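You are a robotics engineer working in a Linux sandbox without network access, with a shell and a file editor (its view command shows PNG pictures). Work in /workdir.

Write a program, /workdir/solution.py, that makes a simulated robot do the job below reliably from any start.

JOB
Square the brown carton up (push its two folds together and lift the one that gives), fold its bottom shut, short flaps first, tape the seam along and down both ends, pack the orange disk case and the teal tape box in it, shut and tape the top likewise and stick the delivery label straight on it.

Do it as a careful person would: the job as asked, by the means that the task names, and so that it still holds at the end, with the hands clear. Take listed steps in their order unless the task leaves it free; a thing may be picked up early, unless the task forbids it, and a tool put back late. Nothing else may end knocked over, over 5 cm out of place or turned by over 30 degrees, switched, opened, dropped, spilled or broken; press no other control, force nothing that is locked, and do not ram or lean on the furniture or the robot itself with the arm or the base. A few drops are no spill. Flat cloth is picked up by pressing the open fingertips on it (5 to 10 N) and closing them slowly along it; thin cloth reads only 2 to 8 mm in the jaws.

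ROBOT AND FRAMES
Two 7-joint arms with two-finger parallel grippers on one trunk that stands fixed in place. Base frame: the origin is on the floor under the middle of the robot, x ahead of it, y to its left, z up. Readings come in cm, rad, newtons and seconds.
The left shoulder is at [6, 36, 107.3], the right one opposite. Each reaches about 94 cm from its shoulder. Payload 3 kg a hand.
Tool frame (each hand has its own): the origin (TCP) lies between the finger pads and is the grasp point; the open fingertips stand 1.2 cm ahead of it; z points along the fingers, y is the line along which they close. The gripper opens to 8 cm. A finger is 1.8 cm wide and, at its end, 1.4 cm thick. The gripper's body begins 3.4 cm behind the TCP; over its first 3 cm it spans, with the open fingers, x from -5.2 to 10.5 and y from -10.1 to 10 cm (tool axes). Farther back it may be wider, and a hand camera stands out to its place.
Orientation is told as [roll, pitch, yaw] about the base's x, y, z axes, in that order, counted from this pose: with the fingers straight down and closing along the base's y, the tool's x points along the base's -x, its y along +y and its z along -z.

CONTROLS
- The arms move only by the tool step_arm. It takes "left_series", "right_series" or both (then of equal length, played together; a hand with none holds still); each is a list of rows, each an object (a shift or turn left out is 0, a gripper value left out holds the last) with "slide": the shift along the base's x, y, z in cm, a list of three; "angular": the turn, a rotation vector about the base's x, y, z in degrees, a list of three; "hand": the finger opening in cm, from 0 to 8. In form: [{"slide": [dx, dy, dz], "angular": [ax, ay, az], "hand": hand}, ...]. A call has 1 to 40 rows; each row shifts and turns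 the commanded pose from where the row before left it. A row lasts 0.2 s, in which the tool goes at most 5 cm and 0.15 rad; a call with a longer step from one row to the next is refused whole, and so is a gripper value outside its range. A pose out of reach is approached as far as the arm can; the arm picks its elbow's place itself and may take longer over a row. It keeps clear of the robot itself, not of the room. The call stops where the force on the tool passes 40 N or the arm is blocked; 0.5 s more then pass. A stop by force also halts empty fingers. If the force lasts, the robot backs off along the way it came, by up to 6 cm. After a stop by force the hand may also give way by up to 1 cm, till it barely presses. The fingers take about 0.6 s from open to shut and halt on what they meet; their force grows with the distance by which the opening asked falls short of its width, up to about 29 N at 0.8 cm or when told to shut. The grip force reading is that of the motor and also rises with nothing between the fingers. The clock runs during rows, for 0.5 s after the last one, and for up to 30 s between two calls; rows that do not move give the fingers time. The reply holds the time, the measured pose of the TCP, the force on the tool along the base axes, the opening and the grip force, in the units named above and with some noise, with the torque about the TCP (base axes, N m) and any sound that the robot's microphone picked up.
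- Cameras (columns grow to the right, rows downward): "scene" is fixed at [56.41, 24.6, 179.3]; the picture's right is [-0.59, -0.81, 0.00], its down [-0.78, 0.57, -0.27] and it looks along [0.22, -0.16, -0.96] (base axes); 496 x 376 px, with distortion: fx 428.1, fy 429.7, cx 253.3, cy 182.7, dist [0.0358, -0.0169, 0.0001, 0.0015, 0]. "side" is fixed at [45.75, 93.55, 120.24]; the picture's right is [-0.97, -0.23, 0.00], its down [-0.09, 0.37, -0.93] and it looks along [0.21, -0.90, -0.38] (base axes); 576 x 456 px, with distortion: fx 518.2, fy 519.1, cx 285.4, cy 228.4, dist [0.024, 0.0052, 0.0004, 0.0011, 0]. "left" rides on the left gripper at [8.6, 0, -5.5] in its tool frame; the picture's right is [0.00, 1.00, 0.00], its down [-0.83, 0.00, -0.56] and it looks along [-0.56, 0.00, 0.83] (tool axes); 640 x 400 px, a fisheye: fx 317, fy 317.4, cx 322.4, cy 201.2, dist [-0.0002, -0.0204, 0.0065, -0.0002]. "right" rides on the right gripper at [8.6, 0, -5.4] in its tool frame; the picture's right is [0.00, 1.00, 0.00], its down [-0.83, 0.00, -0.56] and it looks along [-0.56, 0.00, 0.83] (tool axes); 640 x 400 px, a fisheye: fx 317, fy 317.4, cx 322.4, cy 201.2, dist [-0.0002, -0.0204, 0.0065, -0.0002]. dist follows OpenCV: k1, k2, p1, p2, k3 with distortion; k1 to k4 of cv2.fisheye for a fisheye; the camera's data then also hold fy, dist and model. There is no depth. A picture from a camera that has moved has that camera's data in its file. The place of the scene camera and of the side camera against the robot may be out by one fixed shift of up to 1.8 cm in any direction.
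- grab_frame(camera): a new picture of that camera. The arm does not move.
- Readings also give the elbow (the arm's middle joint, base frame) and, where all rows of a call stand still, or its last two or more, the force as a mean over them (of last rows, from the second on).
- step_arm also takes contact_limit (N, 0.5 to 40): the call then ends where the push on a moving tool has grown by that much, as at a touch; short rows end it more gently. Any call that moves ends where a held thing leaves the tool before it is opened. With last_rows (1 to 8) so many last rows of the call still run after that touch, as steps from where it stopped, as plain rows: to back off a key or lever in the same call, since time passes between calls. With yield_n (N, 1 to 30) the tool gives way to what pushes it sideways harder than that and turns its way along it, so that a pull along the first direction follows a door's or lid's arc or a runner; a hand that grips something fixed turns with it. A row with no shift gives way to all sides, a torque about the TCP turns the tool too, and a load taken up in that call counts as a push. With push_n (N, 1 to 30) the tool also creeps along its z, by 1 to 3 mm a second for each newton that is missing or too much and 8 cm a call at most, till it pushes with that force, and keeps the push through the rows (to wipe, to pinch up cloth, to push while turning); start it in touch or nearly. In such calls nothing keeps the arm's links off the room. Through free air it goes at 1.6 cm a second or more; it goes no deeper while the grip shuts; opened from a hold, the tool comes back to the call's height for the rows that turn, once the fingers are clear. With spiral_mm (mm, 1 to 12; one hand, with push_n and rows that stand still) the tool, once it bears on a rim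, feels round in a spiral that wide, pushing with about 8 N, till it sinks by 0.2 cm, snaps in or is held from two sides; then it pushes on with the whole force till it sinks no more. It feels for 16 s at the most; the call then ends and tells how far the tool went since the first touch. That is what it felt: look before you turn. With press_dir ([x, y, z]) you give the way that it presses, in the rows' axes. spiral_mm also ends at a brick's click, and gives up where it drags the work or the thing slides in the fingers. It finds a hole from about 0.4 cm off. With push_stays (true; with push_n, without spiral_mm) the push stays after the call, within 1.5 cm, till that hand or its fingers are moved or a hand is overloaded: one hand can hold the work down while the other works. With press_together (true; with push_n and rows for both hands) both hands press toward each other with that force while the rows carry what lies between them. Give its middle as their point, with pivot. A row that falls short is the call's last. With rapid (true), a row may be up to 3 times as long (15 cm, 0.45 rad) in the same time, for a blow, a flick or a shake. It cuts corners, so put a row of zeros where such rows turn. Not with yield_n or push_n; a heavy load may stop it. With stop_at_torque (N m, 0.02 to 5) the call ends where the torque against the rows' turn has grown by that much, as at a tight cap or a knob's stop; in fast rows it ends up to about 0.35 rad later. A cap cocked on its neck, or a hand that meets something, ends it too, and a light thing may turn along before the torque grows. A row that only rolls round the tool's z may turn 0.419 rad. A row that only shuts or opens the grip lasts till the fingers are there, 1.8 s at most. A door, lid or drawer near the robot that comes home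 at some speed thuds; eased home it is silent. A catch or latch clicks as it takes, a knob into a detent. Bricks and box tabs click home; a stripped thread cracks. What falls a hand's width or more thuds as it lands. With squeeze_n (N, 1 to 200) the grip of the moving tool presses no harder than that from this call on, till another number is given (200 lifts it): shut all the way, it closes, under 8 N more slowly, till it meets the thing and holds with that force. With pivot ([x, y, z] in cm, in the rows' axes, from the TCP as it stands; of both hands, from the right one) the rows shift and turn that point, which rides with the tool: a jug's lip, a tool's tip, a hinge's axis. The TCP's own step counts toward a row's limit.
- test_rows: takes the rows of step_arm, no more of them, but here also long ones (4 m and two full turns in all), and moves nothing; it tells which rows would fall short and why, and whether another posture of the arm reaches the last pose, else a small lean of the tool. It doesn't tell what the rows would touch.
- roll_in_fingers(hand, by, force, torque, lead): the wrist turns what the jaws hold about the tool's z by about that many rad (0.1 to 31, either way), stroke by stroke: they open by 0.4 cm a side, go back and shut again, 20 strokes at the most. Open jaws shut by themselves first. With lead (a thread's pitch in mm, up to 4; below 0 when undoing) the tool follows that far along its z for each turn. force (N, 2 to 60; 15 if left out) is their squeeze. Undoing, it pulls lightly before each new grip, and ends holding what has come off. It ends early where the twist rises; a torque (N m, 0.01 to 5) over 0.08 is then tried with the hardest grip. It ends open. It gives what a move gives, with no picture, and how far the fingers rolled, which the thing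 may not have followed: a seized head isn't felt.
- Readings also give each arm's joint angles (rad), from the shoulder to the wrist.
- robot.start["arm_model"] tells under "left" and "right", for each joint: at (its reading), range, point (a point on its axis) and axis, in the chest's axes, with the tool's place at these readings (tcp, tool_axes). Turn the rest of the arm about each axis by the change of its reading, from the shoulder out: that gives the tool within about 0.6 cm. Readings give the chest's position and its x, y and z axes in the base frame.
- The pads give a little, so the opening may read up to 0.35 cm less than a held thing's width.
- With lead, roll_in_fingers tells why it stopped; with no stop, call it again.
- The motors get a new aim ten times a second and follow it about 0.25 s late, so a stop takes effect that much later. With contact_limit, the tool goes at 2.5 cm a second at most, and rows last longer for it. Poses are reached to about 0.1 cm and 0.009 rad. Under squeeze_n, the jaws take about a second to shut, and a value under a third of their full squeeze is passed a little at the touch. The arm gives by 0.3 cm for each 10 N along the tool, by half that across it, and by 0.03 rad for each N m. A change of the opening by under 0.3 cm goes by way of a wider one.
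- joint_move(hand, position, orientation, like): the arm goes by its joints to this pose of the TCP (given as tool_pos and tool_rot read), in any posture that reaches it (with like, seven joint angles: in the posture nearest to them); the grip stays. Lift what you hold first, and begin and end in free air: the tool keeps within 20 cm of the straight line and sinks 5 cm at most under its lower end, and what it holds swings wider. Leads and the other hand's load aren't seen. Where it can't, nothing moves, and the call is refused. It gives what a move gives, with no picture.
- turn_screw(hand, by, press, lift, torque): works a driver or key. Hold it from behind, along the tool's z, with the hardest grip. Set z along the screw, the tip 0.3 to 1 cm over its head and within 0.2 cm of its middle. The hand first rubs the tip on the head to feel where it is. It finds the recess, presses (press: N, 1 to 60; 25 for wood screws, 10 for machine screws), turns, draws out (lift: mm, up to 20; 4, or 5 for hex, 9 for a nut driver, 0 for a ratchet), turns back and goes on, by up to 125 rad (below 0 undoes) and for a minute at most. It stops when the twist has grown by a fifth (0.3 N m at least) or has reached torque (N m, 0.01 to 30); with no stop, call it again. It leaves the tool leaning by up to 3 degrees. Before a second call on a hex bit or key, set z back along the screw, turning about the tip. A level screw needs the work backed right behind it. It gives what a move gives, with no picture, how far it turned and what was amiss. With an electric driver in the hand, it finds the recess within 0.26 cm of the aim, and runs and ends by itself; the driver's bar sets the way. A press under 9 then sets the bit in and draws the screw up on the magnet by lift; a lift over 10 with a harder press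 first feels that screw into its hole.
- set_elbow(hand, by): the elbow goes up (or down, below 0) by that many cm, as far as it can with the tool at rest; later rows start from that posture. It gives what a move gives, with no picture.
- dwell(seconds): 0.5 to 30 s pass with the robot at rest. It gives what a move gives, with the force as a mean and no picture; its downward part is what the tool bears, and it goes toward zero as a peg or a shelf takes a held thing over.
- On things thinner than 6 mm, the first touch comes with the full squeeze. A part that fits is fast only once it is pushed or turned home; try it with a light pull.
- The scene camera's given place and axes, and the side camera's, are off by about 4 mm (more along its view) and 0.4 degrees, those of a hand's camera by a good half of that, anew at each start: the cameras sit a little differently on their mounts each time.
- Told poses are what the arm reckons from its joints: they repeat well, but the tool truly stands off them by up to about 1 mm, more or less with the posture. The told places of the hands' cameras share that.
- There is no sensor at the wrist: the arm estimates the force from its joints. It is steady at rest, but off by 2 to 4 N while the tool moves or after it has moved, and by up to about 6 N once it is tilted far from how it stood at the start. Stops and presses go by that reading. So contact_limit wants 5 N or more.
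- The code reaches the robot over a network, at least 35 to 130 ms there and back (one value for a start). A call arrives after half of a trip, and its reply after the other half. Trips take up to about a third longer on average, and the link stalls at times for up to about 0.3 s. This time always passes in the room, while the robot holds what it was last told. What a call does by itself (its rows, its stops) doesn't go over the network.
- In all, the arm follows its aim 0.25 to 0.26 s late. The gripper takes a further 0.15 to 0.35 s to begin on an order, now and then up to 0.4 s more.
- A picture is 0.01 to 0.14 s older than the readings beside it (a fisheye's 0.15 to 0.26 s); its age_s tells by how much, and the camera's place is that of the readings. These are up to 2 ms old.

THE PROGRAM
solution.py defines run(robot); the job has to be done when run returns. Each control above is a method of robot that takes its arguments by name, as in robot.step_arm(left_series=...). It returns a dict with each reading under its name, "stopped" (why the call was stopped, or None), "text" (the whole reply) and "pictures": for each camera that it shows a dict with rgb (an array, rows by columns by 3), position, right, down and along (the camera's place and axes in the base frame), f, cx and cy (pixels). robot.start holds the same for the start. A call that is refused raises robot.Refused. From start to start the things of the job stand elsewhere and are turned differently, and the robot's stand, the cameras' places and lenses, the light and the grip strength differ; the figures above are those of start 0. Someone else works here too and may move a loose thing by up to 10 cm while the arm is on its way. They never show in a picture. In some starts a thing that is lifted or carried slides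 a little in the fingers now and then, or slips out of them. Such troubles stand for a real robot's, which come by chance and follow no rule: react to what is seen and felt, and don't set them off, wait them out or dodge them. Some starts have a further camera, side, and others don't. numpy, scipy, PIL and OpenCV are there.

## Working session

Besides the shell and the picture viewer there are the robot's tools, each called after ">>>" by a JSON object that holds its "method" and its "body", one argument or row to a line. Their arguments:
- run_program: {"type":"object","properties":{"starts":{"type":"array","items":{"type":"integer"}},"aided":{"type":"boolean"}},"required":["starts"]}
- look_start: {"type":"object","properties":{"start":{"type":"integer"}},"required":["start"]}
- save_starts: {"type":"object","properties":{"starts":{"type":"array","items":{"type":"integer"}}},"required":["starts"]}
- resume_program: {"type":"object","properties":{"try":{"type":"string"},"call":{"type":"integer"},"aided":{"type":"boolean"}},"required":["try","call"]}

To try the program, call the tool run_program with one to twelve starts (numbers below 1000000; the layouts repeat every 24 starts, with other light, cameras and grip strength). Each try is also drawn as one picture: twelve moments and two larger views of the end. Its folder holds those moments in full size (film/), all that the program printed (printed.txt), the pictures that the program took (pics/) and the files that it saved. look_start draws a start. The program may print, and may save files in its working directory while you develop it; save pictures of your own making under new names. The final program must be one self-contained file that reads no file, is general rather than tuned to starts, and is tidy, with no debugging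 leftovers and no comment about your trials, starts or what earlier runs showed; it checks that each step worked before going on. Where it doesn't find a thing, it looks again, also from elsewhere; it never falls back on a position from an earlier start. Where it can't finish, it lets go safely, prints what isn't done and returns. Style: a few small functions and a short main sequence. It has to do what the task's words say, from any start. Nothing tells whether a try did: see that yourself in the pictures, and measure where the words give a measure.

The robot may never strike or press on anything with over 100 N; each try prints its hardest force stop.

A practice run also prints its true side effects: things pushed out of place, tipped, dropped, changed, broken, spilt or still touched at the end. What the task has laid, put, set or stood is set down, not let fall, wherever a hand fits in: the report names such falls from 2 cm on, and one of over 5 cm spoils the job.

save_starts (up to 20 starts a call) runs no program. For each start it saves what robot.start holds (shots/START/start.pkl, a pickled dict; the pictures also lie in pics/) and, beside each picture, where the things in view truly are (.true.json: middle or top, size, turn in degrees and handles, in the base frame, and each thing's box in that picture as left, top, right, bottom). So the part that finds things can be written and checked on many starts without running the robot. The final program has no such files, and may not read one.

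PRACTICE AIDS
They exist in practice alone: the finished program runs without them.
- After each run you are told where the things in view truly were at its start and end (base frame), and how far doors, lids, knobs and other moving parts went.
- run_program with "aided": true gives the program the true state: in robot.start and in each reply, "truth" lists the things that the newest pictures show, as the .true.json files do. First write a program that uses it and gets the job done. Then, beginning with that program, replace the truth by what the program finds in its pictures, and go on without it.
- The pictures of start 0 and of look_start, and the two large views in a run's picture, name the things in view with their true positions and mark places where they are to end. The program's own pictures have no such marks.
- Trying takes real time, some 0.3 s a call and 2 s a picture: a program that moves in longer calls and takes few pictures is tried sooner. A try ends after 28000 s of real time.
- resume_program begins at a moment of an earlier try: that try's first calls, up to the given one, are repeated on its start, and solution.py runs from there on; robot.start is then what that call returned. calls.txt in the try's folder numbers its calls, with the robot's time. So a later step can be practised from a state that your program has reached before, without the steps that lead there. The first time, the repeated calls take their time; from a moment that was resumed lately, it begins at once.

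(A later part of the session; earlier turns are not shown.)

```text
truly, at the start (base frame, cm): brown carton middle [63.8, 9.0, 75.2], turned -66.0 degrees; orange disk case middle [64.0, 29.7, 76.7], turned -107.0 degrees; brown carton inside top [59.9, 7.3, 82.8], turned -66.0 degrees; teal tape box middle [77.6, 29.5, 76.2], turned -90.0 degrees; delivery label middle [89.9, 26.0, 82.5], turned -102.0 degrees; brown carton right bottom flap middle [63.7, -10.8, 75.4], turned to -0.0 degrees (shut 90.0, open 0.0); brown carton back bottom flap middle [62.1, -8.2, 76.1], turned to 0.0 degrees (shut 90.0, open 0.0); brown carton right wall middle [71.2, -7.4, 75.4], turned to 2.0 degrees (shut 90.0, open 0.0); brown carton back wall middle [69.9, -4.6, 76.1], turned to 178.0 degrees (shut 90.0, open 0.0); red tape gun middle [70.3, -30.7, 77.9], turned 3.0 degrees; brown carton right top flap middle [78.7, -4.0, 75.4], turned to -0.0 degrees (shut 90.0, open 0.0); brown carton back top flap middle [77.8, -1.1, 76.1], turned to 0.0 degrees (shut 90.0, open 0.0); brown carton left wall middle [62.5, 11.8, 75.8], turned to 2.0 degrees (shut 90.0, open 0.0); brown carton front bottom flap middle [55.9, 5.5, 75.2], turned to 0.0 degrees (shut 90.0, open 0.0); brown carton left bottom flap middle [55.0, 8.4, 75.8], turned to 0.0 degrees (shut 90.0, open 0.0); brown carton left top flap middle [70.0, 15.2, 75.8], turned to 0.0 degrees (shut 90.0, open 0.0)
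truly, at the end (base frame, cm): brown carton middle [65.2, -10.8, 80.0], turned 179.0 degrees; orange disk case middle [65.1, -2.5, 77.0], turned 179.0 degrees; brown carton inside top [65.4, -3.2, 75.8], turned 179.0 degrees; teal tape box middle [65.3, -2.4, 79.9], turned 178.0 degrees; delivery label middle [64.8, 0.1, 85.0], turned -91.0 degrees; brown carton back top flap middle [64.8, 0.7, 84.8], turned to 90.4 degrees (shut 90.0, open 0.0); brown carton right top flap middle [58.2, -2.9, 84.0], turned to 96.4 degrees (shut 90.0, open 0.0); brown carton front top flap middle [65.3, -7.0, 84.8], turned to 90.5 degrees (shut 90.0, open 0.0); brown carton back wall middle [64.9, 4.5, 80.0], turned to 92.6 degrees (shut 90.0, open 0.0); brown carton right wall middle [54.4, -3.0, 80.0], turned to 87.4 degrees (shut 90.0, open 0.0); brown carton left top flap middle [72.0, -3.4, 83.8], turned to 100.0 degrees (shut 90.0, open 0.0); brown carton right bottom flap middle [58.2, -2.9, 75.9], turned to 94.9 degrees (shut 90.0, open 0.0); brown carton back bottom flap middle [64.8, 0.7, 75.2], turned to 90.0 degrees (shut 90.0, open 0.0); brown carton front bottom flap middle [65.3, -7.0, 75.2], turned to 90.0 degrees (shut 90.0, open 0.0); brown carton left wall middle [75.7, -3.3, 80.0], turned to 87.4 degrees (shut 90.0, open 0.0); red tape gun middle [71.0, -31.2, 77.9], turned 3.0 degrees
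truly, parts that move: brown carton right bottom flap turns from 90 (shut) to 0 (open) degrees: -0 at the start, -0 to 165.2 on the way, 94.9 at the end; brown carton back bottom flap turns from 90 (shut) to 0 (open) degrees: 0 at the start, 0 to 90.5 on the way, 90 at the end; brown carton right wall turns from 90 (shut) to 0 (open) degrees: 2 at the start, 2 to 135 on the way, 87.4 at the end; brown carton back wall turns from 90 (shut) to 0 (open) degrees: 178 at the start, 45 to 178 on the way, 92.6 at the end; brown carton right top flap turns from 90 (shut) to 0 (open) degrees: -0 at the start, -51.6 to 162.5 on the way, 96.4 at the end; brown carton back top flap turns from 90 (shut) to 0 (open) degrees: 0 at the start, -98.8 to 90.5 on the way, 90.4 at the end; brown carton left wall turns from 90 (shut) to 0 (open) degrees: 2 at the start, 2 to 135 on the way, 87.4 at the end; brown carton front bottom flap turns from 90 (shut) to 0 (open) degrees: 0 at the start, -2 to 90.5 on the way, 90 at the end

start 41: the program ran to its end; ended at 818 s after 378 calls; force stops 0; side effects: none; picture: runs/048_start41/film.png
truly, at the start (base frame, cm): brown carton middle [68.8, -5.9, 75.2], turned -74.0 degrees; orange disk case middle [60.8, 19.7, 76.7], turned 65.0 degrees; brown carton inside top [64.8, -7.1, 82.8], turned -74.0 degrees; teal tape box middle [72.9, 20.8, 76.2], turned -98.0 degrees; delivery label middle [87.1, 14.7, 82.5], turned -123.0 degrees; brown carton back bottom flap middle [64.7, -22.7, 76.1], turned to 0.0 degrees (shut 90.0, open 0.0); brown carton right bottom flap middle [66.0, -25.5, 75.4], turned to -0.0 degrees (shut 90.0, open 0.0); brown carton back wall middle [73.0, -20.3, 76.1], turned to 178.0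 degrees (shut 90.0, open 0.0); brown carton right wall middle [73.9, -23.2, 75.4], turned to 2.0 degrees (shut 90.0, open 0.0); brown carton front bottom flap middle [60.5, -8.3, 75.2], turned to 0.0 degrees (shut 90.0, open 0.0); red tape gun middle [76.6, -39.8, 77.9], turned 8.0 degrees; brown carton back top flap middle [81.3, -17.8, 76.1], turned to 0.0 degrees (shut 90.0, open 0.0); brown carton right top flap middle [81.8, -20.8, 75.4], turned to -0.0 degrees (shut 90.0, open 0.0); brown carton left bottom flap middle [60.0, -5.3, 75.8], turned to 0.0 degrees (shut 90.0, open 0.0); brown carton left wall middle [68.0, -3.0, 75.8], turned to 2.0 degrees (shut 90.0, open 0.0); brown carton front top flap middle [77.1, -3.5, 75.2], turned to 0.0 degrees (shut 90.0, open 0.0)
truly, at the end (base frame, cm): brown carton middle [66.3, -14.8, 80.0], turned -179.0 degrees; orange disk case middle [65.9, -6.2, 77.0], turned 1.0 degrees; brown carton inside top [66.2, -7.2, 75.8], turned -179.0 degrees; teal tape box middle [65.9, -6.3, 79.9], turned -179.0 degrees; delivery label middle [65.9, -3.6, 85.0], turned -89.0 degrees; brown carton back top flap middle [65.5, -3.3, 84.8], turned to 90.4 degrees (shut 90.0, open 0.0); brown carton front top flap middle [66.2, -11.0, 84.8], turned to 90.4 degrees (shut 90.0, open 0.0); brown carton right top flap middle [58.9, -7.1, 83.9], turned to 98.3 degrees (shut 90.0, open 0.0); brown carton back wall middle [65.4, 0.5, 80.0], turned to 92.6 degrees (shut 90.0, open 0.0); brown carton right wall middle [55.2, -7.3, 80.0], turned to 87.4 degrees (shut 90.0, open 0.0); brown carton left top flap middle [72.7, -7.2, 83.9], turned to 97.8 degrees (shut 90.0, open 0.0); brown carton right bottom flap middle [59.0, -7.1, 75.8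], turned to 93.7 degrees (shut 90.0, open 0.0); brown carton back bottom flap middle [65.5, -3.3, 75.2], turned to 90.0 degrees (shut 90.0, open 0.0); brown carton front bottom flap middle [66.2, -11.0, 75.2], turned to 90.0 degrees (shut 90.0, open 0.0); brown carton left wall middle [76.5, -7.0, 80.0], turned to 87.4 degrees (shut 90.0, open 0.0); brown carton left bottom flap middle [72.7, -7.3, 75.6], turned to 89.9 degrees (shut 90.0, open 0.0)
truly, parts that move: brown carton back bottom flap turns from 90 (shut) to 0 (open) degrees: 0 at the start, 0 to 90.5 on the way, 90 at the end; brown carton right bottom flap turns from 90 (shut) to 0 (open) degrees: -0 at the start, -0 to 163.5 on the way, 93.7 at the end; brown carton back wall turns from 90 (shut) to 0 (open) degrees: 178 at the start, 45 to 178 on the way, 92.6 at the end; brown carton right wall turns from 90 (shut) to 0 (open) degrees: 2 at the start, 2 to 135 on the way, 87.4 at the end; brown carton front bottom flap turns from 90 (shut) to 0 (open) degrees: 0 at the start, -2 to 90.5 on the way, 90 at the end; brown carton back top flap turns from 90 (shut) to 0 (open) degrees: 0 at the start, -98.4 to 90.5 on the way, 90.4 at the end; brown carton right top flap turns from 90 (shut) to 0 (open) degrees: -0 at the start, -53.9 to 165.4 on the way, 98.3 at the end; brown carton left bottom flap turns from 90 (shut) to 0 (open) degrees: 0 at the start, 0 to 164.6 on the way, 89.9 at the end

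start 44: the program ran to its end; ended at 858 s after 397 calls; force stops 0; side effects: none; picture: runs/048_start44/film.png
truly, at the start (base frame, cm): brown carton middle [71.7, -6.6, 75.2], turned -89.0 degrees; orange disk case middle [61.3, 18.3, 76.7], turned -102.0 degrees; brown carton inside top [67.5, -6.7, 82.8], turned -89.0 degrees; teal tape box middle [78.7, 15.6, 76.2], turned 64.0 degrees; delivery label middle [91.0, 8.7, 82.5], turned -69.0 degrees; brown carton back bottom flap middle [63.3, -21.7, 76.1], turned to 0.0 degrees (shut 90.0, open 0.0); brown carton right bottom flap middle [63.7, -24.7, 75.4], turned to -0.0 degrees (shut 90.0, open 0.0); brown carton back wall middle [71.9, -21.6, 76.1], turned to 178.0 degrees (shut 90.0, open 0.0); brown carton front bottom flap middle [63.0, -6.7, 75.2], turned to 0.0 degrees (shut 90.0, open 0.0); red tape gun middle [70.9, -39.5, 77.9], turned 7.0 degrees; brown carton left bottom flap middle [63.4, -3.7, 75.8], turned to 0.0 degrees (shut 90.0, open 0.0); brown carton back top flap middle [80.6, -21.4, 76.1], turned to 0.0 degrees (shut 90.0, open 0.0); brown carton left wall middle [71.6, -3.6, 75.8], turned to 2.0 degrees (shut 90.0, open 0.0); brown carton front top flap middle [80.3, -6.4, 75.2], turned to 0.0 degrees (shut 90.0, open 0.0); brown carton left top flap middle [79.9, -3.4, 75.8], turned to 0.0 degrees (shut 90.0, open 0.0)
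truly, at the end (base frame, cm): brown carton middle [65.3, -19.2, 80.0], turned 180.0 degrees; orange disk case middle [65.0, -9.8, 77.2], turned 180.0 degrees; brown carton inside top [65.3, -11.5, 75.8], turned 180.0 degrees; teal tape box middle [65.0, -10.6, 80.1], turned 0.0 degrees; delivery label middle [65.2, -7.9, 85.0], turned -90.0 degrees; brown carton back top flap middle [64.7, -7.7, 84.8], turned to 90.3 degrees (shut 90.0, open 0.0); brown carton front top flap middle [65.3, -15.4, 84.8], turned to 90.4 degrees (shut 90.0, open 0.0); brown carton right top flap middle [58.1, -11.4, 84.0], turned to 96.2 degrees (shut 90.0, open 0.0); brown carton back wall middle [64.7, -3.8, 80.0], turned to 92.6 degrees (shut 90.0, open 0.0); brown carton right wall middle [54.3, -11.5, 80.0], turned to 87.4 degrees (shut 90.0, open 0.0); brown carton left top flap middle [71.9, -11.7, 83.8], turned to 99.5 degrees (shut 90.0, open 0.0); brown carton right bottom flap middle [58.1, -11.4, 75.8], turned to 93.7 degrees (shut 90.0, open 0.0); brown carton back bottom flap middle [64.7, -7.7, 75.2], turned to 89.9 degrees (shut 90.0, open 0.0); brown carton front bottom flap middle [65.3, -15.4, 75.2], turned to 89.9 degrees (shut 90.0, open 0.0); brown carton left wall middle [75.7, -11.5, 80.0], turned to 87.4 degrees (shut 90.0, open 0.0); red tape gun middle [71.1, -39.3, 77.9], turned 8.0 degrees
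truly, parts that move: brown carton back bottom flap turns from 90 (shut) to 0 (open) degrees: 0 at the start, 0 to 90.5 on the way, 89.9 at the end; brown carton right bottom flap turns from 90 (shut) to 0 (open) degrees: -0 at the start, -0 to 163.8 on the way, 93.7 at the end; brown carton back wall turns from 90 (shut) to 0 (open) degrees: 178 at the start, 45 to 178 on the way, 92.6 at the end; brown carton front bottom flap turns from 90 (shut) to 0 (open) degrees: 0 at the start, -2.1 to 90.5 on the way, 89.9 at the end; brown carton left bottom flap turns from 90 (shut) to 0 (open) degrees: 0 at the start, 0 to 162.7 on the way, 89.7 at the end; brown carton back top flap turns from 90 (shut) to 0 (open) degrees: 0 at the start, -98.4 to 90.5 on the way, 90.3 at the end; brown carton left wall turns from 90 (shut) to 0 (open) degrees: 2 at the start, 2 to 135 on the way, 87.4 at the end; brown carton front top flap turns from 90 (shut) to 0 (open) degrees: 0 at the start, -97.1 to 90.6 on the way, 90.4 at the end

start 45: the program ran to its end; ended at 911 s after 430 calls; force stops 1, the hardest at 40 N; side effects: none; picture: runs/048_start45/film.png
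truly, at the start (base frame, cm): brown carton middle [66.6, -15.0, 75.2], turned -98.0 degrees; orange disk case middle [65.6, 4.2, 76.7], turned 127.0 degrees; brown carton inside top [62.4, -14.4, 82.8], turned -98.0 degrees; teal tape box middle [60.5, 16.9, 76.2], turned 28.0 degrees; delivery label middle [89.7, 13.7, 82.5], turned -119.0 degrees; brown carton back bottom flap middle [55.9, -28.6, 76.1], turned to 0.0 degrees (shut 90.0, open 0.0); brown carton back wall middle [64.4, -29.9, 76.1], turned to 178.0 degrees (shut 90.0, open 0.0); brown carton right bottom flap middle [55.9, -31.7, 75.4], turned to -0.0 degrees (shut 90.0, open 0.0); brown carton right wall middle [64.0, -32.9, 75.4], turned to 2.0 degrees (shut 90.0, open 0.0); brown carton front bottom flap middle [58.1, -13.8, 75.2], turned to 0.0 degrees (shut 90.0, open 0.0); brown carton left bottom flap middle [58.9, -10.9, 75.8], turned to 0.0 degrees (shut 90.0, open 0.0); brown carton back top flap middle [73.0, -31.1, 76.1], turned to 0.0 degrees (shut 90.0, open 0.0); brown carton left wall middle [67.0, -12.1, 75.8], turned to 2.0 degrees (shut 90.0, open 0.0); brown carton right top flap middle [72.2, -34.0, 75.4], turned to -0.0 degrees (shut 90.0, open 0.0); brown carton front top flap middle [75.2, -16.3, 75.2], turned to 0.0 degrees (shut 90.0, open 0.0); brown carton left top flap middle [75.2, -13.2, 75.8], turned to 0.0 degrees (shut 90.0, open 0.0)
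truly, at the end (base frame, cm): brown carton middle [65.9, -14.8, 80.0], turned -179.0 degrees; orange disk case middle [65.4, -6.7, 77.0], turned 1.0 degrees; brown carton inside top [65.7, -7.2, 75.8], turned -179.0 degrees; teal tape box middle [65.5, -6.5, 79.9], turned -179.0 degrees; delivery label middle [65.3, -3.9, 85.0], turned -89.0 degrees; brown carton back top flap middle [65.0, -3.3, 84.8], turned to 90.4 degrees (shut 90.0, open 0.0); brown carton right top flap middle [58.5, -7.1, 83.9], turned to 97.8 degrees (shut 90.0, open 0.0); brown carton front top flap middle [65.8, -11.0, 84.8], turned to 90.4 degrees (shut 90.0, open 0.0); brown carton back wall middle [64.9, 0.5, 80.0], turned to 92.6 degrees (shut 90.0, open 0.0); brown carton right wall middle [54.7, -7.4, 80.0], turned to 87.4 degrees (shut 90.0, open 0.0); brown carton left top flap middle [72.3, -7.2, 83.8], turned to 99.5 degrees (shut 90.0, open 0.0); brown carton right bottom flap middle [58.5, -7.1, 75.8], turned to 93.1 degrees (shut 90.0, open 0.0); brown carton back bottom flap middle [65.0, -3.3, 75.2], turned to 90.0 degrees (shut 90.0, open 0.0); brown carton front bottom flap middle [65.8, -11.0, 75.2], turned to 90.0 degrees (shut 90.0, open 0.0); brown carton left wall middle [76.1, -7.0, 80.0], turned to 87.4 degrees (shut 90.0, open 0.0); brown carton left bottom flap middle [72.3, -7.2, 75.9], turned to 94.4 degrees (shut 90.0, open 0.0)
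truly, parts that move: brown carton back bottom flap turns from 90 (shut) to 0 (open) degrees: 0 at the start, 0 to 90.5 on the way, 90 at the end; brown carton back wall turns from 90 (shut) to 0 (open) degrees: 178 at the start, 45 to 178 on the way, 92.6 at the end; brown carton right bottom flap turns from 90 (shut) to 0 (open) degrees: -0 at the start, -0 to 162.9 on the way, 93.1 at the end; brown carton right wall turns from 90 (shut) to 0 (open) degrees: 2 at the start, 2 to 135 on the way, 87.4 at the end; brown carton front bottom flap turns from 90 (shut) to 0 (open) degrees: 0 at the start, -2 to 90.5 on the way, 90 at the end; brown carton left bottom flap turns from 90 (shut) to 0 (open) degrees: 0 at the start, 0 to 165.2 on the way, 94.4 at the end; brown carton back top flap turns from 90 (shut) to 0 (open) degrees: 0 at the start, -98 to 90.5 on the way, 90.4 at the end; brown carton left wall turns from 90 (shut) to 0 (open) degrees: 2 at the start, 2 to 135 on the way, 87.4 at the end
tape_seam: stopped in row 6 (left hand): the force on the tool passed its limit at 40 N (the readings are from after the stop); the commanded pose is now the measured one
   at #300 ['tape_seam:694', 'hold_shut:627', 'move:152']

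start 46: the program ran to its end; ended at 821 s after 388 calls; force stops 0; side effects: none; picture: runs/048_start46/film.png
truly, at the start (base frame, cm): brown carton middle [73.5, -9.1, 75.2], turned -97.0 degrees; orange disk case middle [78.3, 14.6, 76.7], turned -92.0 degrees; brown carton inside top [69.3, -8.5, 82.8], turned -97.0 degrees; teal tape box middle [60.0, 9.9, 76.2], turned 11.0 degrees; delivery label middle [90.8, 11.6, 82.5], turned -115.0 degrees; brown carton back bottom flap middle [63.0, -22.9, 76.1], turned to 0.0 degrees (shut 90.0, open 0.0); brown carton right bottom flap middle [63.1, -25.9, 75.4], turned to -0.0 degrees (shut 90.0, open 0.0); brown carton back wall middle [71.6, -23.9, 76.1], turned to 178.0 degrees (shut 90.0, open 0.0); brown carton right wall middle [71.2, -27.0, 75.4], turned to 2.0 degrees (shut 90.0, open 0.0); brown carton front bottom flap middle [64.9, -8.0, 75.2], turned to 0.0 degrees (shut 90.0, open 0.0); red tape gun middle [72.5, -42.1, 77.9], turned 2.0 degrees; brown carton left bottom flap middle [65.7, -5.1, 75.8], turned to 0.0 degrees (shut 90.0, open 0.0); brown carton back top flap middle [80.2, -25.0, 76.1], turned to 0.0 degrees (shut 90.0, open 0.0); brown carton left wall middle [73.8, -6.1, 75.8], turned to 2.0 degrees (shut 90.0, open 0.0); label feeder middle [93.2, 10.5, 78.7], turned -115.0 degrees; brown carton front top flap middle [82.0, -10.1, 75.2], turned to 0.0 degrees (shut 90.0, open 0.0)
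truly, at the end (base frame, cm): brown carton middle [65.6, -14.7, 80.0], turned 180.0 degrees; orange disk case middle [65.3, -6.1, 77.2], turned 178.0 degrees; brown carton inside top [65.7, -7.0, 75.8], turned 180.0 degrees; teal tape box middle [65.2, -6.1, 80.1], turned 179.0 degrees; delivery label middle [65.3, -3.4, 85.0], turned -91.0 degrees; brown carton back top flap middle [65.1, -3.2, 84.8], turned to 90.3 degrees (shut 90.0, open 0.0); brown carton front top flap middle [65.7, -10.9, 84.8], turned to 90.5 degrees (shut 90.0, open 0.0); brown carton right top flap middle [58.5, -6.8, 84.0], turned to 96.4 degrees (shut 90.0, open 0.0); brown carton back wall middle [65.1, 0.7, 80.0], turned to 92.6 degrees (shut 90.0, open 0.0); brown carton right wall middle [54.7, -7.0, 80.0], turned to 87.4 degrees (shut 90.0, open 0.0); brown carton left top flap middle [72.3, -7.2, 83.8], turned to 99.8 degrees (shut 90.0, open 0.0); brown carton right bottom flap middle [58.5, -6.8, 75.8], turned to 94.0 degrees (shut 90.0, open 0.0); brown carton back bottom flap middle [65.1, -3.2, 75.2], turned to 90.0 degrees (shut 90.0, open 0.0); brown carton front bottom flap middle [65.7, -10.9, 75.2], turned to 90.0 degrees (shut 90.0, open 0.0); brown carton left wall middle [76.0, -7.1, 80.0], turned to 87.4 degrees (shut 90.0, open 0.0); brown carton left bottom flap middle [72.2, -7.2, 75.5], turned to 89.7 degrees (shut 90.0, open 0.0)
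truly, parts that move: brown carton back bottom flap turns from 90 (shut) to 0 (open) degrees: 0 at the start, 0 to 90.5 on the way, 90 at the end; brown carton right bottom flap turns from 90 (shut) to 0 (open) degrees: -0 at the start, -0 to 164.3 on the way, 94 at the end; brown carton back wall turns from 90 (shut) to 0 (open) degrees: 178 at the start, 45 to 178 on the way, 92.6 at the end; brown carton right wall turns from 90 (shut) to 0 (open) degrees: 2 at the start, 2 to 135 on the way, 87.4 at the end; brown carton front bottom flap turns from 90 (shut) to 0 (open) degrees: 0 at the start, -2 to 90.5 on the way, 90 at the end; brown carton left bottom flap turns from 90 (shut) to 0 (open) degrees: 0 at the start, 0 to 162.4 on the way, 89.7 at the end; brown carton back top flap turns from 90 (shut) to 0 (open) degrees: 0 at the start, -98.4 to 90.5 on the way, 90.3 at the end; brown carton left wall turns from 90 (shut) to 0 (open) degrees: 2 at the start, 2 to 135 on the way, 87.4 at the end

start 47: the program ran to its end; ended at 887 s after 430 calls; force stops 0; side effects: none; picture: runs/048_start47/film.png
truly, at the start (base frame, cm): brown carton middle [73.4, -11.4, 75.2], turned -79.0 degrees; orange disk case middle [74.1, 6.4, 76.7], turned -115.0 degrees; brown carton inside top [69.2, -12.2, 82.8], turned -79.0 degrees; teal tape box middle [61.2, 16.2, 76.2], turned 96.0 degrees; delivery label middle [89.0, 7.7, 82.5], turned -100.0 degrees; brown carton back bottom flap middle [67.9, -27.8, 76.1], turned to 0.0 degrees (shut 90.0, open 0.0); brown carton front bottom flap middle [64.9, -13.1, 75.2], turned to 0.0 degrees (shut 90.0, open 0.0); brown carton left bottom flap middle [64.7, -10.0, 75.8], turned to 0.0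 degrees (shut 90.0, open 0.0); brown carton right bottom flap middle [68.8, -30.6, 75.4], turned to -0.0 degrees (shut 90.0, open 0.0); brown carton back wall middle [76.3, -26.0, 76.1], turned to 178.0 degrees (shut 90.0, open 0.0); brown carton left wall middle [72.8, -8.4, 75.8], turned to 2.0 degrees (shut 90.0, open 0.0); brown carton right wall middle [76.9, -29.0, 75.4], turned to 2.0 degrees (shut 90.0, open 0.0); brown carton back top flap middle [84.8, -24.3, 76.1], turned to 0.0 degrees (shut 90.0, open 0.0); brown carton front top flap middle [81.8, -9.6, 75.2], turned to 0.0 degrees (shut 90.0, open 0.0); brown carton left top flap middle [80.8, -6.8, 75.8], turned to 0.0 degrees (shut 90.0, open 0.0); brown carton right top flap middle [85.0, -27.4, 75.4], turned to -0.0 degrees (shut 90.0, open 0.0)
truly, at the end (base frame, cm): brown carton middle [66.3, -14.8, 80.0], turned 179.0 degrees; orange disk case middle [66.0, -6.1, 77.2], turned 178.0 degrees; brown carton inside top [66.4, -7.1, 75.8], turned 179.0 degrees; teal tape box middle [66.1, -6.1, 80.1], turned -1.0 degrees; delivery label middle [66.1, -3.6, 85.0], turned -90.0 degrees; brown carton back top flap middle [65.8, -3.2, 84.8], turned to 90.4 degrees (shut 90.0, open 0.0); brown carton front top flap middle [66.3, -11.0, 84.8], turned to 90.4 degrees (shut 90.0, open 0.0); brown carton right top flap middle [59.1, -6.9, 83.9], turned to 97.8 degrees (shut 90.0, open 0.0); brown carton back wall middle [65.8, 0.6, 80.0], turned to 92.6 degrees (shut 90.0, open 0.0); brown carton right wall middle [55.4, -7.0, 80.0], turned to 87.4 degrees (shut 90.0, open 0.0); brown carton left top flap middle [72.9, -7.3, 83.9], turned to 98.2 degrees (shut 90.0, open 0.0); brown carton right bottom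 flap middle [59.2, -6.9, 75.8], turned to 94.1 degrees (shut 90.0, open 0.0); brown carton back bottom flap middle [65.8, -3.2, 75.2], turned to 90.0 degrees (shut 90.0, open 0.0); brown carton front bottom flap middle [66.3, -11.0, 75.2], turned to 90.0 degrees (shut 90.0, open 0.0); brown carton left wall middle [76.7, -7.2, 80.0], turned to 87.4 degrees (shut 90.0, open 0.0); brown carton left bottom flap middle [72.9, -7.3, 75.5], turned to 89.7 degrees (shut 90.0, open 0.0)
truly, parts that move: brown carton back bottom flap turns from 90 (shut) to 0 (open) degrees: 0 at the start, 0 to 90.5 on the way, 90 at the end; brown carton front bottom flap turns from 90 (shut) to 0 (open) degrees: 0 at the start, -2 to 90.5 on the way, 90 at the end; brown carton left bottom flap turns from 90 (shut) to 0 (open) degrees: 0 at the start, 0 to 162.1 on the way, 89.7 at the end; brown carton right bottom flap turns from 90 (shut) to 0 (open) degrees: -0 at the start, -0 to 164.6 on the way, 94.1 at the end; brown carton back wall turns from 90 (shut) to 0 (open) degrees: 178 at the start, 45 to 178 on the way, 92.6 at the end; brown carton left wall turns from 90 (shut) to 0 (open) degrees: 2 at the start, 2 to 135 on the way, 87.4 at the end; brown carton right wall turns from 90 (shut) to 0 (open) degrees: 2 at the start, 2 to 135 on the way, 87.4 at the end; brown carton back top flap turns from 90 (shut) to 0 (open) degrees: 0 at the start, -99.1 to 90.5 on the way, 90.4 at the end
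tape_seam: the roller did not meet the flaps
   at #137 ['tape_seam:695']

start 35: the program ran to its end; ended at 935 s after 463 calls; force stops 0; side effects: none; picture: runs/048_start35/film.png
truly, at the start (base frame, cm): brown carton middle [67.2, -17.0, 75.2], turned -81.0 degrees; orange disk case middle [62.8, 19.8, 76.7], turned 4.0 degrees; brown carton inside top [63.0, -17.6, 82.8], turned -81.0 degrees; teal tape box middle [61.0, 3.1, 76.2], turned -39.0 degrees; delivery label middle [82.2, 13.2, 82.5], turned -64.0 degrees; brown carton back bottom flap middle [60.9, -33.1, 76.1], turned to 0.0 degrees (shut 90.0, open 0.0); brown carton right bottom flap middle [61.8, -36.0, 75.4], turned to -0.0 degrees (shut 90.0, open 0.0); label feeder middle [84.5, 14.3, 78.7], turned -64.0 degrees; brown carton back wall middle [69.5, -31.8, 76.1], turned to 178.0 degrees (shut 90.0, open 0.0); brown carton right wall middle [69.9, -34.8, 75.4], turned to 2.0 degrees (shut 90.0, open 0.0); brown carton front bottom flap middle [58.7, -18.3, 75.2], turned to 0.0 degrees (shut 90.0, open 0.0); brown carton left bottom flap middle [58.6, -15.2, 75.8], turned to 0.0 degrees (shut 90.0, open 0.0); brown carton back top flap middle [78.0, -30.5, 76.1], turned to 0.0 degrees (shut 90.0, open 0.0); brown carton right top flap middle [78.1, -33.5, 75.4], turned to -0.0 degrees (shut 90.0, open 0.0); brown carton left wall middle [66.8, -14.0, 75.8], turned to 2.0 degrees (shut 90.0, open 0.0); red tape gun middle [77.3, -50.6, 77.9], turned 2.0 degrees
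truly, at the end (base frame, cm): brown carton middle [63.1, -17.2, 80.0], turned 179.0 degrees; orange disk case middle [62.9, -8.7, 77.2], turned 177.0 degrees; brown carton inside top [63.2, -9.5, 75.8], turned 179.0 degrees; teal tape box middle [62.8, -8.8, 80.1], turned 180.0 degrees; delivery label middle [63.0, -6.0, 85.0], turned -91.0 degrees; brown carton back top flap middle [62.6, -5.6, 84.8], turned to 90.4 degrees (shut 90.0, open 0.0); brown carton front top flap middle [63.2, -13.4, 84.8], turned to 90.4 degrees (shut 90.0, open 0.0); brown carton right top flap middle [56.0, -9.3, 83.9], turned to 97.4 degrees (shut 90.0, open 0.0); brown carton back wall middle [62.6, -1.8, 80.0], turned to 92.6 degrees (shut 90.0, open 0.0); brown carton right wall middle [52.2, -9.4, 80.0], turned to 87.4 degrees (shut 90.0, open 0.0); brown carton left top flap middle [69.8, -9.7, 83.8], turned to 99.4 degrees (shut 90.0, open 0.0); brown carton right bottom flap middle [56.0, -9.3, 75.6], turned to 89.9 degrees (shut 90.0, open 0.0); brown carton back bottom flap middle [62.6, -5.6, 75.2], turned to 90.0 degrees (shut 90.0, open 0.0); brown carton front bottom flap middle [63.2, -13.4, 75.2], turned to 90.0 degrees (shut 90.0, open 0.0); brown carton left wall middle [73.6, -9.6, 80.0], turned to 87.4 degrees (shut 90.0, open 0.0); brown carton left bottom flap middle [69.7, -9.7, 75.5], turned to 89.7 degrees (shut 90.0, open 0.0)
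truly, parts that move: brown carton back bottom flap turns from 90 (shut) to 0 (open) degrees: 0 at the start, 0 to 90.5 on the way, 90 at the end; brown carton right bottom flap turns from 90 (shut) to 0 (open) degrees: -0 at the start, -0 to 165 on the way, 89.9 at the end; brown carton back wall turns from 90 (shut) to 0 (open) degrees: 178 at the start, 45 to 178 on the way, 92.6 at the end; brown carton right wall turns from 90 (shut) to 0 (open) degrees: 2 at the start, 2 to 135 on the way, 87.4 at the end; brown carton front bottom flap turns from 90 (shut) to 0 (open) degrees: 0 at the start, -2.1 to 90.5 on the way, 90 at the end; brown carton left bottom flap turns from 90 (shut) to 0 (open) degrees: 0 at the start, 0 to 164.4 on the way, 89.7 at the end; brown carton back top flap turns from 90 (shut) to 0 (open) degrees: 0 at the start, -98.4 to 90.5 on the way, 90.4 at the end; brown carton right top flap turns from 90 (shut) to 0 (open) degrees: -0 at the start, -51.7 to 164.3 on the way, 97.4 at the end
   REACH hold_shut 623 ['left hand out of reach, approached as far as the arm can: row 11 (row 11: the arm would meet the other arm; short by 0.3 cm and 0.0 rad)']
tape_seam: a hand fell short of its pose
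   at #129 ['tape_seam:694', 'hold_shut:623', 'move:152']
put_in: stopped in row 13 (left hand): the held thing left the tool; the commanded pose is now the measured one
   at #275 ['put_in:706', 'move:152']

start 24: the program ran to its end; ended at 835 s after 389 calls; force stops 0; side effects: none; picture: runs/048_start24/film.png
truly, at the start (base frame, cm): orange disk case middle [58.1, 30.1, 76.7], turned 95.0 degrees; brown carton inside top [69.7, 12.3, 82.8], turned -125.0 degrees; teal tape box middle [72.7, 38.5, 76.2], turned -149.0 degrees; delivery label middle [89.5, 28.2, 82.5], turned -103.0 degrees; brown carton back wall middle [64.6, -2.4, 76.1], turned to 178.0 degrees (shut 90.0, open 0.0); brown carton right wall middle [62.9, -4.9, 75.4], turned to 2.0 degrees (shut 90.0, open 0.0); brown carton back top flap middle [71.7, -7.4, 76.1], turned to 0.0 degrees (shut 90.0, open 0.0); brown carton right top flap middle [69.7, -9.6, 75.4], turned to -0.0 degrees (shut 90.0, open 0.0); brown carton back bottom flap middle [57.5, 2.5, 76.1], turned to 0.0 degrees (shut 90.0, open 0.0); brown carton right bottom flap middle [56.1, -0.2, 75.4], turned to -0.0 degrees (shut 90.0, open 0.0); brown carton front top flap middle [80.3, 5.0, 75.2], turned to 0.0 degrees (shut 90.0, open 0.0); brown carton left wall middle [74.9, 12.4, 75.8], turned to 2.0 degrees (shut 90.0, open 0.0); brown carton front bottom flap middle [66.1, 14.8, 75.2], turned to 0.0 degrees (shut 90.0, open 0.0); brown carton left top flap middle [81.7, 7.6, 75.8], turned to 0.0 degrees (shut 90.0, open 0.0); brown carton left bottom flap middle [68.1, 17.1, 75.8], turned to 0.0 degrees (shut 90.0, open 0.0); red tape gun middle [80.2, -25.8, 77.9], turned 7.0 degrees
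truly, at the end (base frame, cm): brown carton middle [65.2, -5.2, 80.0], turned -179.0 degrees; orange disk case middle [64.8, 3.2, 77.0], turned 0.0 degrees; brown carton inside top [65.1, 2.5, 75.8], turned -179.0 degrees; teal tape box middle [64.9, 3.5, 79.9], turned -179.0 degrees; delivery label middle [64.4, 6.1, 85.0], turned -89.0 degrees; brown carton back top flap middle [64.4, 6.4, 84.8], turned to 90.4 degrees (shut 90.0, open 0.0); brown carton front top flap middle [65.2, -1.3, 84.8], turned to 90.4 degrees (shut 90.0, open 0.0); brown carton right top flap middle [57.9, 2.6, 83.9], turned to 98.5 degrees (shut 90.0, open 0.0); brown carton back wall middle [64.4, 10.2, 80.0], turned to 92.6 degrees (shut 90.0, open 0.0); brown carton right wall middle [54.1, 2.4, 80.0], turned to 87.4 degrees (shut 90.0, open 0.0); brown carton left top flap middle [71.7, 2.4, 83.8], turned to 99.5 degrees (shut 90.0, open 0.0); brown carton right bottom flap middle [57.9, 2.6, 75.9], turned to 94.5 degrees (shut 90.0, open 0.0); brown carton back bottom flap middle [64.4, 6.4, 75.2], turned to 90.0 degrees (shut 90.0, open 0.0); brown carton left wall middle [75.5, 2.6, 80.0], turned to 87.4 degrees (shut 90.0, open 0.0); brown carton left bottom flap middle [71.7, 2.4, 75.9], turned to 94.7 degrees (shut 90.0, open 0.0); red tape gun middle [80.9, -25.5, 77.9], turned 7.0 degrees
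truly, parts that move: brown carton back wall turns from 90 (shut) to 0 (open) degrees: 178 at the start, 45 to 178 on the way, 92.6 at the end; brown carton right wall turns from 90 (shut) to 0 (open) degrees: 2 at the start, 2 to 135 on the way, 87.4 at the end; brown carton back top flap turns from 90 (shut) to 0 (open) degrees: 0 at the start, -98.1 to 90.5 on the way, 90.4 at the end; brown carton right top flap turns from 90 (shut) to 0 (open) degrees: -0 at the start, -51.7 to 165.9 on the way, 98.5 at the end; brown carton back bottom flap turns from 90 (shut) to 0 (open) degrees: 0 at the start, 0 to 90.5 on the way, 90 at the end; brown carton right bottom flap turns from 90 (shut) to 0 (open) degrees: -0 at the start, -0 to 164.4 on the way, 94.5 at the end; brown carton front top flap turns from 90 (shut) to 0 (open) degrees: 0 at the start, -98.4 to 90.6 on the way, 90.4 at the end; brown carton left wall turns from 90 (shut) to 0 (open) degrees: 2 at the start, 2 to 135 on the way, 87.4 at the end

start 42: the program ran to its end; ended at 871 s after 408 calls; force stops 0; side effects: none; picture: runs/048_start42/film.png
truly, at the start (base frame, cm): brown carton middle [65.9, -9.1, 75.2], turned -80.0 degrees; orange disk case middle [74.2, 8.9, 76.7], turned 116.0 degrees; brown carton inside top [61.8, -9.8, 82.8], turned -80.0 degrees; teal tape box middle [68.0, 22.8, 76.2], turned -166.0 degrees; delivery label middle [91.4, 7.6, 82.5], turned -76.0 degrees; brown carton back bottom flap middle [60.1, -25.4, 76.1], turned to 0.0 degrees (shut 90.0, open 0.0); brown carton right bottom flap middle [61.0, -28.3, 75.4], turned to -0.0 degrees (shut 90.0, open 0.0); brown carton back wall middle [68.6, -23.8, 76.1], turned to 178.0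 degrees (shut 90.0, open 0.0); brown carton right wall middle [69.1, -26.8, 75.4], turned to 2.0 degrees (shut 90.0, open 0.0); brown carton front bottom flap middle [57.4, -10.6, 75.2], turned to 0.0 degrees (shut 90.0, open 0.0); brown carton left bottom flap middle [57.3, -7.6, 75.8], turned to 0.0 degrees (shut 90.0, open 0.0); brown carton back top flap middle [77.1, -22.3, 76.1], turned to 0.0 degrees (shut 90.0, open 0.0); brown carton left wall middle [65.4, -6.1, 75.8], turned to 2.0 degrees (shut 90.0, open 0.0); brown carton right top flap middle [77.2, -25.3, 75.4], turned to -0.0 degrees (shut 90.0, open 0.0); brown carton front top flap middle [74.4, -7.5, 75.2], turned to 0.0 degrees (shut 90.0, open 0.0); brown carton left top flap middle [73.5, -4.6, 75.8], turned to 0.0 degrees (shut 90.0, open 0.0)
truly, at the end (base frame, cm): brown carton middle [67.9, -17.9, 80.0], turned -180.0 degrees; orange disk case middle [67.5, -9.6, 77.2], turned 0.0 degrees; brown carton inside top [67.8, -10.3, 75.8], turned -180.0 degrees; teal tape box middle [67.4, -9.5, 80.1], turned 0.0 degrees; delivery label middle [66.7, -7.1, 85.0], turned -89.0 degrees; brown carton back top flap middle [67.1, -6.4, 84.8], turned to 90.3 degrees (shut 90.0, open 0.0); brown carton right top flap middle [60.6, -10.2, 83.9], turned to 98.1 degrees (shut 90.0, open 0.0); brown carton front top flap middle [67.8, -14.1, 84.8], turned to 90.5 degrees (shut 90.0, open 0.0); brown carton back wall middle [67.1, -2.6, 80.0], turned to 92.6 degrees (shut 90.0, open 0.0); brown carton right wall middle [56.8, -10.3, 80.0], turned to 87.4 degrees (shut 90.0, open 0.0); brown carton left top flap middle [74.4, -10.4, 83.7], turned to 100.7 degrees (shut 90.0, open 0.0); brown carton right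 bottom flap middle [60.6, -10.2, 75.9], turned to 94.8 degrees (shut 90.0, open 0.0); brown carton back bottom flap middle [67.1, -6.4, 75.2], turned to 90.0 degrees (shut 90.0, open 0.0); brown carton front bottom flap middle [67.8, -14.1, 75.2], turned to 89.9 degrees (shut 90.0, open 0.0); brown carton left wall middle [78.2, -10.2, 80.0], turned to 87.4 degrees (shut 90.0, open 0.0); brown carton left bottom flap middle [74.3, -10.4, 75.5], turned to 89.7 degrees (shut 90.0, open 0.0)
truly, parts that move: brown carton back bottom flap turns from 90 (shut) to 0 (open) degrees: 0 at the start, 0 to 90.5 on the way, 90 at the end; brown carton right bottom flap turns from 90 (shut) to 0 (open) degrees: -0 at the start, -0 to 165.5 on the way, 94.8 at the end; brown carton back wall turns from 90 (shut) to 0 (open) degrees: 178 at the start, 45 to 178 on the way, 92.6 at the end; brown carton right wall turns from 90 (shut) to 0 (open) degrees: 2 at the start, 2 to 135 on the way, 87.4 at the end; brown carton front bottom flap turns from 90 (shut) to 0 (open) degrees: 0 at the start, -2 to 90.5 on the way, 89.9 at the end; brown carton left bottom flap turns from 90 (shut) to 0 (open) degrees: 0 at the start, 0 to 162.6 on the way, 89.7 at the end; brown carton back top flap turns from 90 (shut) to 0 (open) degrees: 0 at the start, -97.2 to 90.5 on the way, 90.3 at the end; brown carton left wall turns from 90 (shut) to 0 (open) degrees: 2 at the start, 2 to 135 on the way, 87.4 at the end
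```

```bash
cd /workdir; ls; wc -l src/*.py; cat src/a_base.py
```

```text
build.sh
dev
ex
pics
runs
shots
solution.py
src
start0
tmp
vis
  183 src/a_base.py
  276 src/b_see.py
  290 src/c_steps.py
  189 src/d_main.py
  102 src/z_dev.py
 1040 total
"""Make up, tape, pack and label a carton with two arms.

Lengths are in cm and angles in degrees. A side is +1 (left) or -1 (right).
"""
from contextlib import suppress
from dataclasses import dataclass

import cv2
import numpy as np
from scipy.ndimage import maximum_filter
from scipy.spatial.transform import Rotation

LEFT, RIGHT = 1, -1
NAMES = {LEFT: "left", RIGHT: "right"}
X, Y, Z = np.eye(3)
TABLE = 75.0
DOWN = np.diag([-1.0, 1.0, -1.0])

# Points of the shut fingertips in the tool frame: the middle and the two edges.
TIP, TIP_CAMERA_SIDE, TIP_FAR_SIDE = np.array([[0, 0, 1.2], [0.9, 0, 1.2], [-0.9, 0, 1.2]])


class Failed(Exception):
    """A step did not do what it should."""


# ---------------------------------------------------------------- geometry

def vec(*values):
    return np.array(values, float)


def sin(angle):
    return np.sin(np.radians(angle))


def cos(angle):
    return np.cos(np.radians(angle))


def rot(axis, angle):
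    return Rotation.from_rotvec(axis * np.radians(angle)).as_matrix()


def wrap(angle, period):
    return (angle + period / 2) % period - period / 2


def hand(twist=0, left=0, ahead=0):
    """Fingers down, twisted about the vertical, then swung to point to the left and ahead."""
    return rot(Y, -ahead) @ rot(X, left) @ rot(Z, twist) @ DOWN


@dataclass
class Place:
    """A spot on the table with a turn about the vertical."""
    x: float
    y: float
    yaw: float = 0.0

    def point(self, offset):
        return vec(self.x, self.y, TABLE) + rot(Z, self.yaw) @ offset

    def pose(self, offset, axes, opening=None, tip=np.zeros(3)):
        """The waypoint that puts the tool's point `tip` at `offset`, all told in this place's frame."""
        return self.point(offset - axes @ tip), rot(Z, self.yaw) @ axes, opening

    def near(self, other, shift, turn):
        return np.hypot(self.x - other.x, self.y - other.y) < shift and abs(self.yaw - other.yaw) < turn

    def toward(self, other, share):
        return Place(*((1 - share) * a + share * b for a, b in zip(vars(self).values(), vars(other).values())))


def swing_twist(side, axes):
    """An orientation as three angles (rad) that can be blended without winding the wrist past its stop."""
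    normal = np.cross(-Z, axes[:, 2])
    swing = normal * np.arctan2(np.linalg.norm(normal), -axes[2, 2]) / max(np.linalg.norm(normal), 1e-12)
    rest = Rotation.from_rotvec(-swing).as_matrix() @ axes @ DOWN
    middle = np.radians(-40 * side)
    return vec(*swing[:2], wrap(np.arctan2(rest[1, 0], rest[0, 0]) - middle, 2 * np.pi) + middle)


def blend(side, start, end, count):
    """`count` even steps from one waypoint to the next."""
    a, b = swing_twist(side, start[1]), swing_twist(side, end[1])
    for share in np.arange(1, count + 1) / count:
        angles = a + (b - a) * share
        turn = Rotation.from_rotvec(angles * [1, 1, 0]) * Rotation.from_rotvec(angles * Z)
        yield start[0] + (end[0] - start[0]) * share, turn.as_matrix() @ DOWN, end[2]


def row(start, end):
    turn = Rotation.from_matrix(end[1] @ start[1].T).as_rotvec(degrees=True)
    grip = {} if end[2] is None else {"hand": float(end[2])}
    return {"slide": (end[0] - start[0]).tolist(), "angular": turn.tolist(), **grip}


# ---------------------------------------------------------------- motion

class Arms:
    """Moves the hands through waypoints: (position, axes, opening or None)."""

    def __init__(self, robot):
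        self.robot, self.readings, self.heard = robot, robot.start, ""
        self.aim = {side: self.measured(side) for side in NAMES}
        self.held, self.homes = {}, {}

    def read(self, side, name):
        return np.array(self.readings[f"{NAMES[side]}_{name}"], float)

    def measured(self, side):
        axes = Rotation.from_euler("xyz", self.read(side, "tool_rot")).as_matrix() @ DOWN
        return self.read(side, "tool_pos"), axes, None

    def call(self, name, **arguments):
        reply = getattr(self.robot, name)(**arguments)
        self.readings = {**self.readings, **reply}
        self.heard += f" {reply.get('heard') or ''}"
        return reply

    def shifted(self, side, shift, opening=None):
        return self.aim[side][0] + shift, self.aim[side][1], opening

    def follow(self, ways, step=4.0, turn=7.0, **options):
        """Play {side: waypoints} in rows of at most `step` and `turn`; tell whether a touch ended it."""
        paths = {side: [self.aim[side]] for side in ways}
        for ends in zip(*ways.values()):
            count = 1
            for side, end in zip(ways, ends):
                probe = [paths[side][-1], *blend(side, paths[side][-1], end, 6)]
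                for piece in map(row, probe, probe[1:]):
                    size = max(np.linalg.norm(piece["slide"]) / step, np.linalg.norm(piece["angular"]) / turn)
                    count = max(count, int(np.ceil(6 * size - 1e-3)))
            for side, end in zip(ways, ends):
                paths[side] += blend(side, paths[side][-1], end, count)
        for first in range(0, len(paths[side]) - 1, 40):
            parts = {side: path[first:first + 41] for side, path in paths.items()}
            series = {f"{NAMES[side]}_series": list(map(row, part, part[1:])) for side, part in parts.items()}
            stopped = self.call("step_arm", **series, **options)["stopped"]
            astray = any(np.linalg.norm(self.measured(side)[0] - part[-1][0]) > 2 for side, part in parts.items())
            self.aim.update({side: part[-1] for side, part in parts.items()})
            if stopped or astray:
                self.aim = {side: self.measured(side) for side in NAMES}
            if stopped and "contact_limit" in options:
                return True
            if stopped or astray:
                raise Failed(stopped or "a hand fell short of its pose")
        return False

    def move(self, side, *waypoints, **options):
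        return self.follow({side: waypoints}, **options)

    def both(self, pose, *steps, **options):
        """Move both hands through pose(side, *step)."""
        return self.follow({side: [pose(side, *step) for step in steps] for side in NAMES}, **options)

    def settle(self, *sides):
        """Let hands that touch nothing come to rest, and reckon on from where they are."""
        self.call("dwell", seconds=0.5)
        self.aim.update({side: self.measured(side) for side in sides})

    def grip(self, side, force):
        """Shut the fingers, and tell the width of what they hold."""
        self.move(side, self.shifted(side, 0, 0), squeeze_n=force)
        return self.read(side, "opening")

    def keep(self, side, thing):
        """Note what a hand holds and where that belongs. A thing that slipped out before keeps its first home."""
        self.held[side] = thing
        self.homes.setdefault(thing, self.aim[side])

    def release(self, side, opening):
        self.homes.pop(self.held.pop(side, None), None)
        self.move(side, self.shifted(side, 0, opening))

    def holds(self, side):
        return side in self.held and self.read(side, "opening") > 0.15


def make_room(arms, side, place):
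    """Take one hand aside so that the other can work at the place."""
    arms.move(side, Place(52, side * max(30, side * place.y + 32)).pose(Z * 34, hand()))
```

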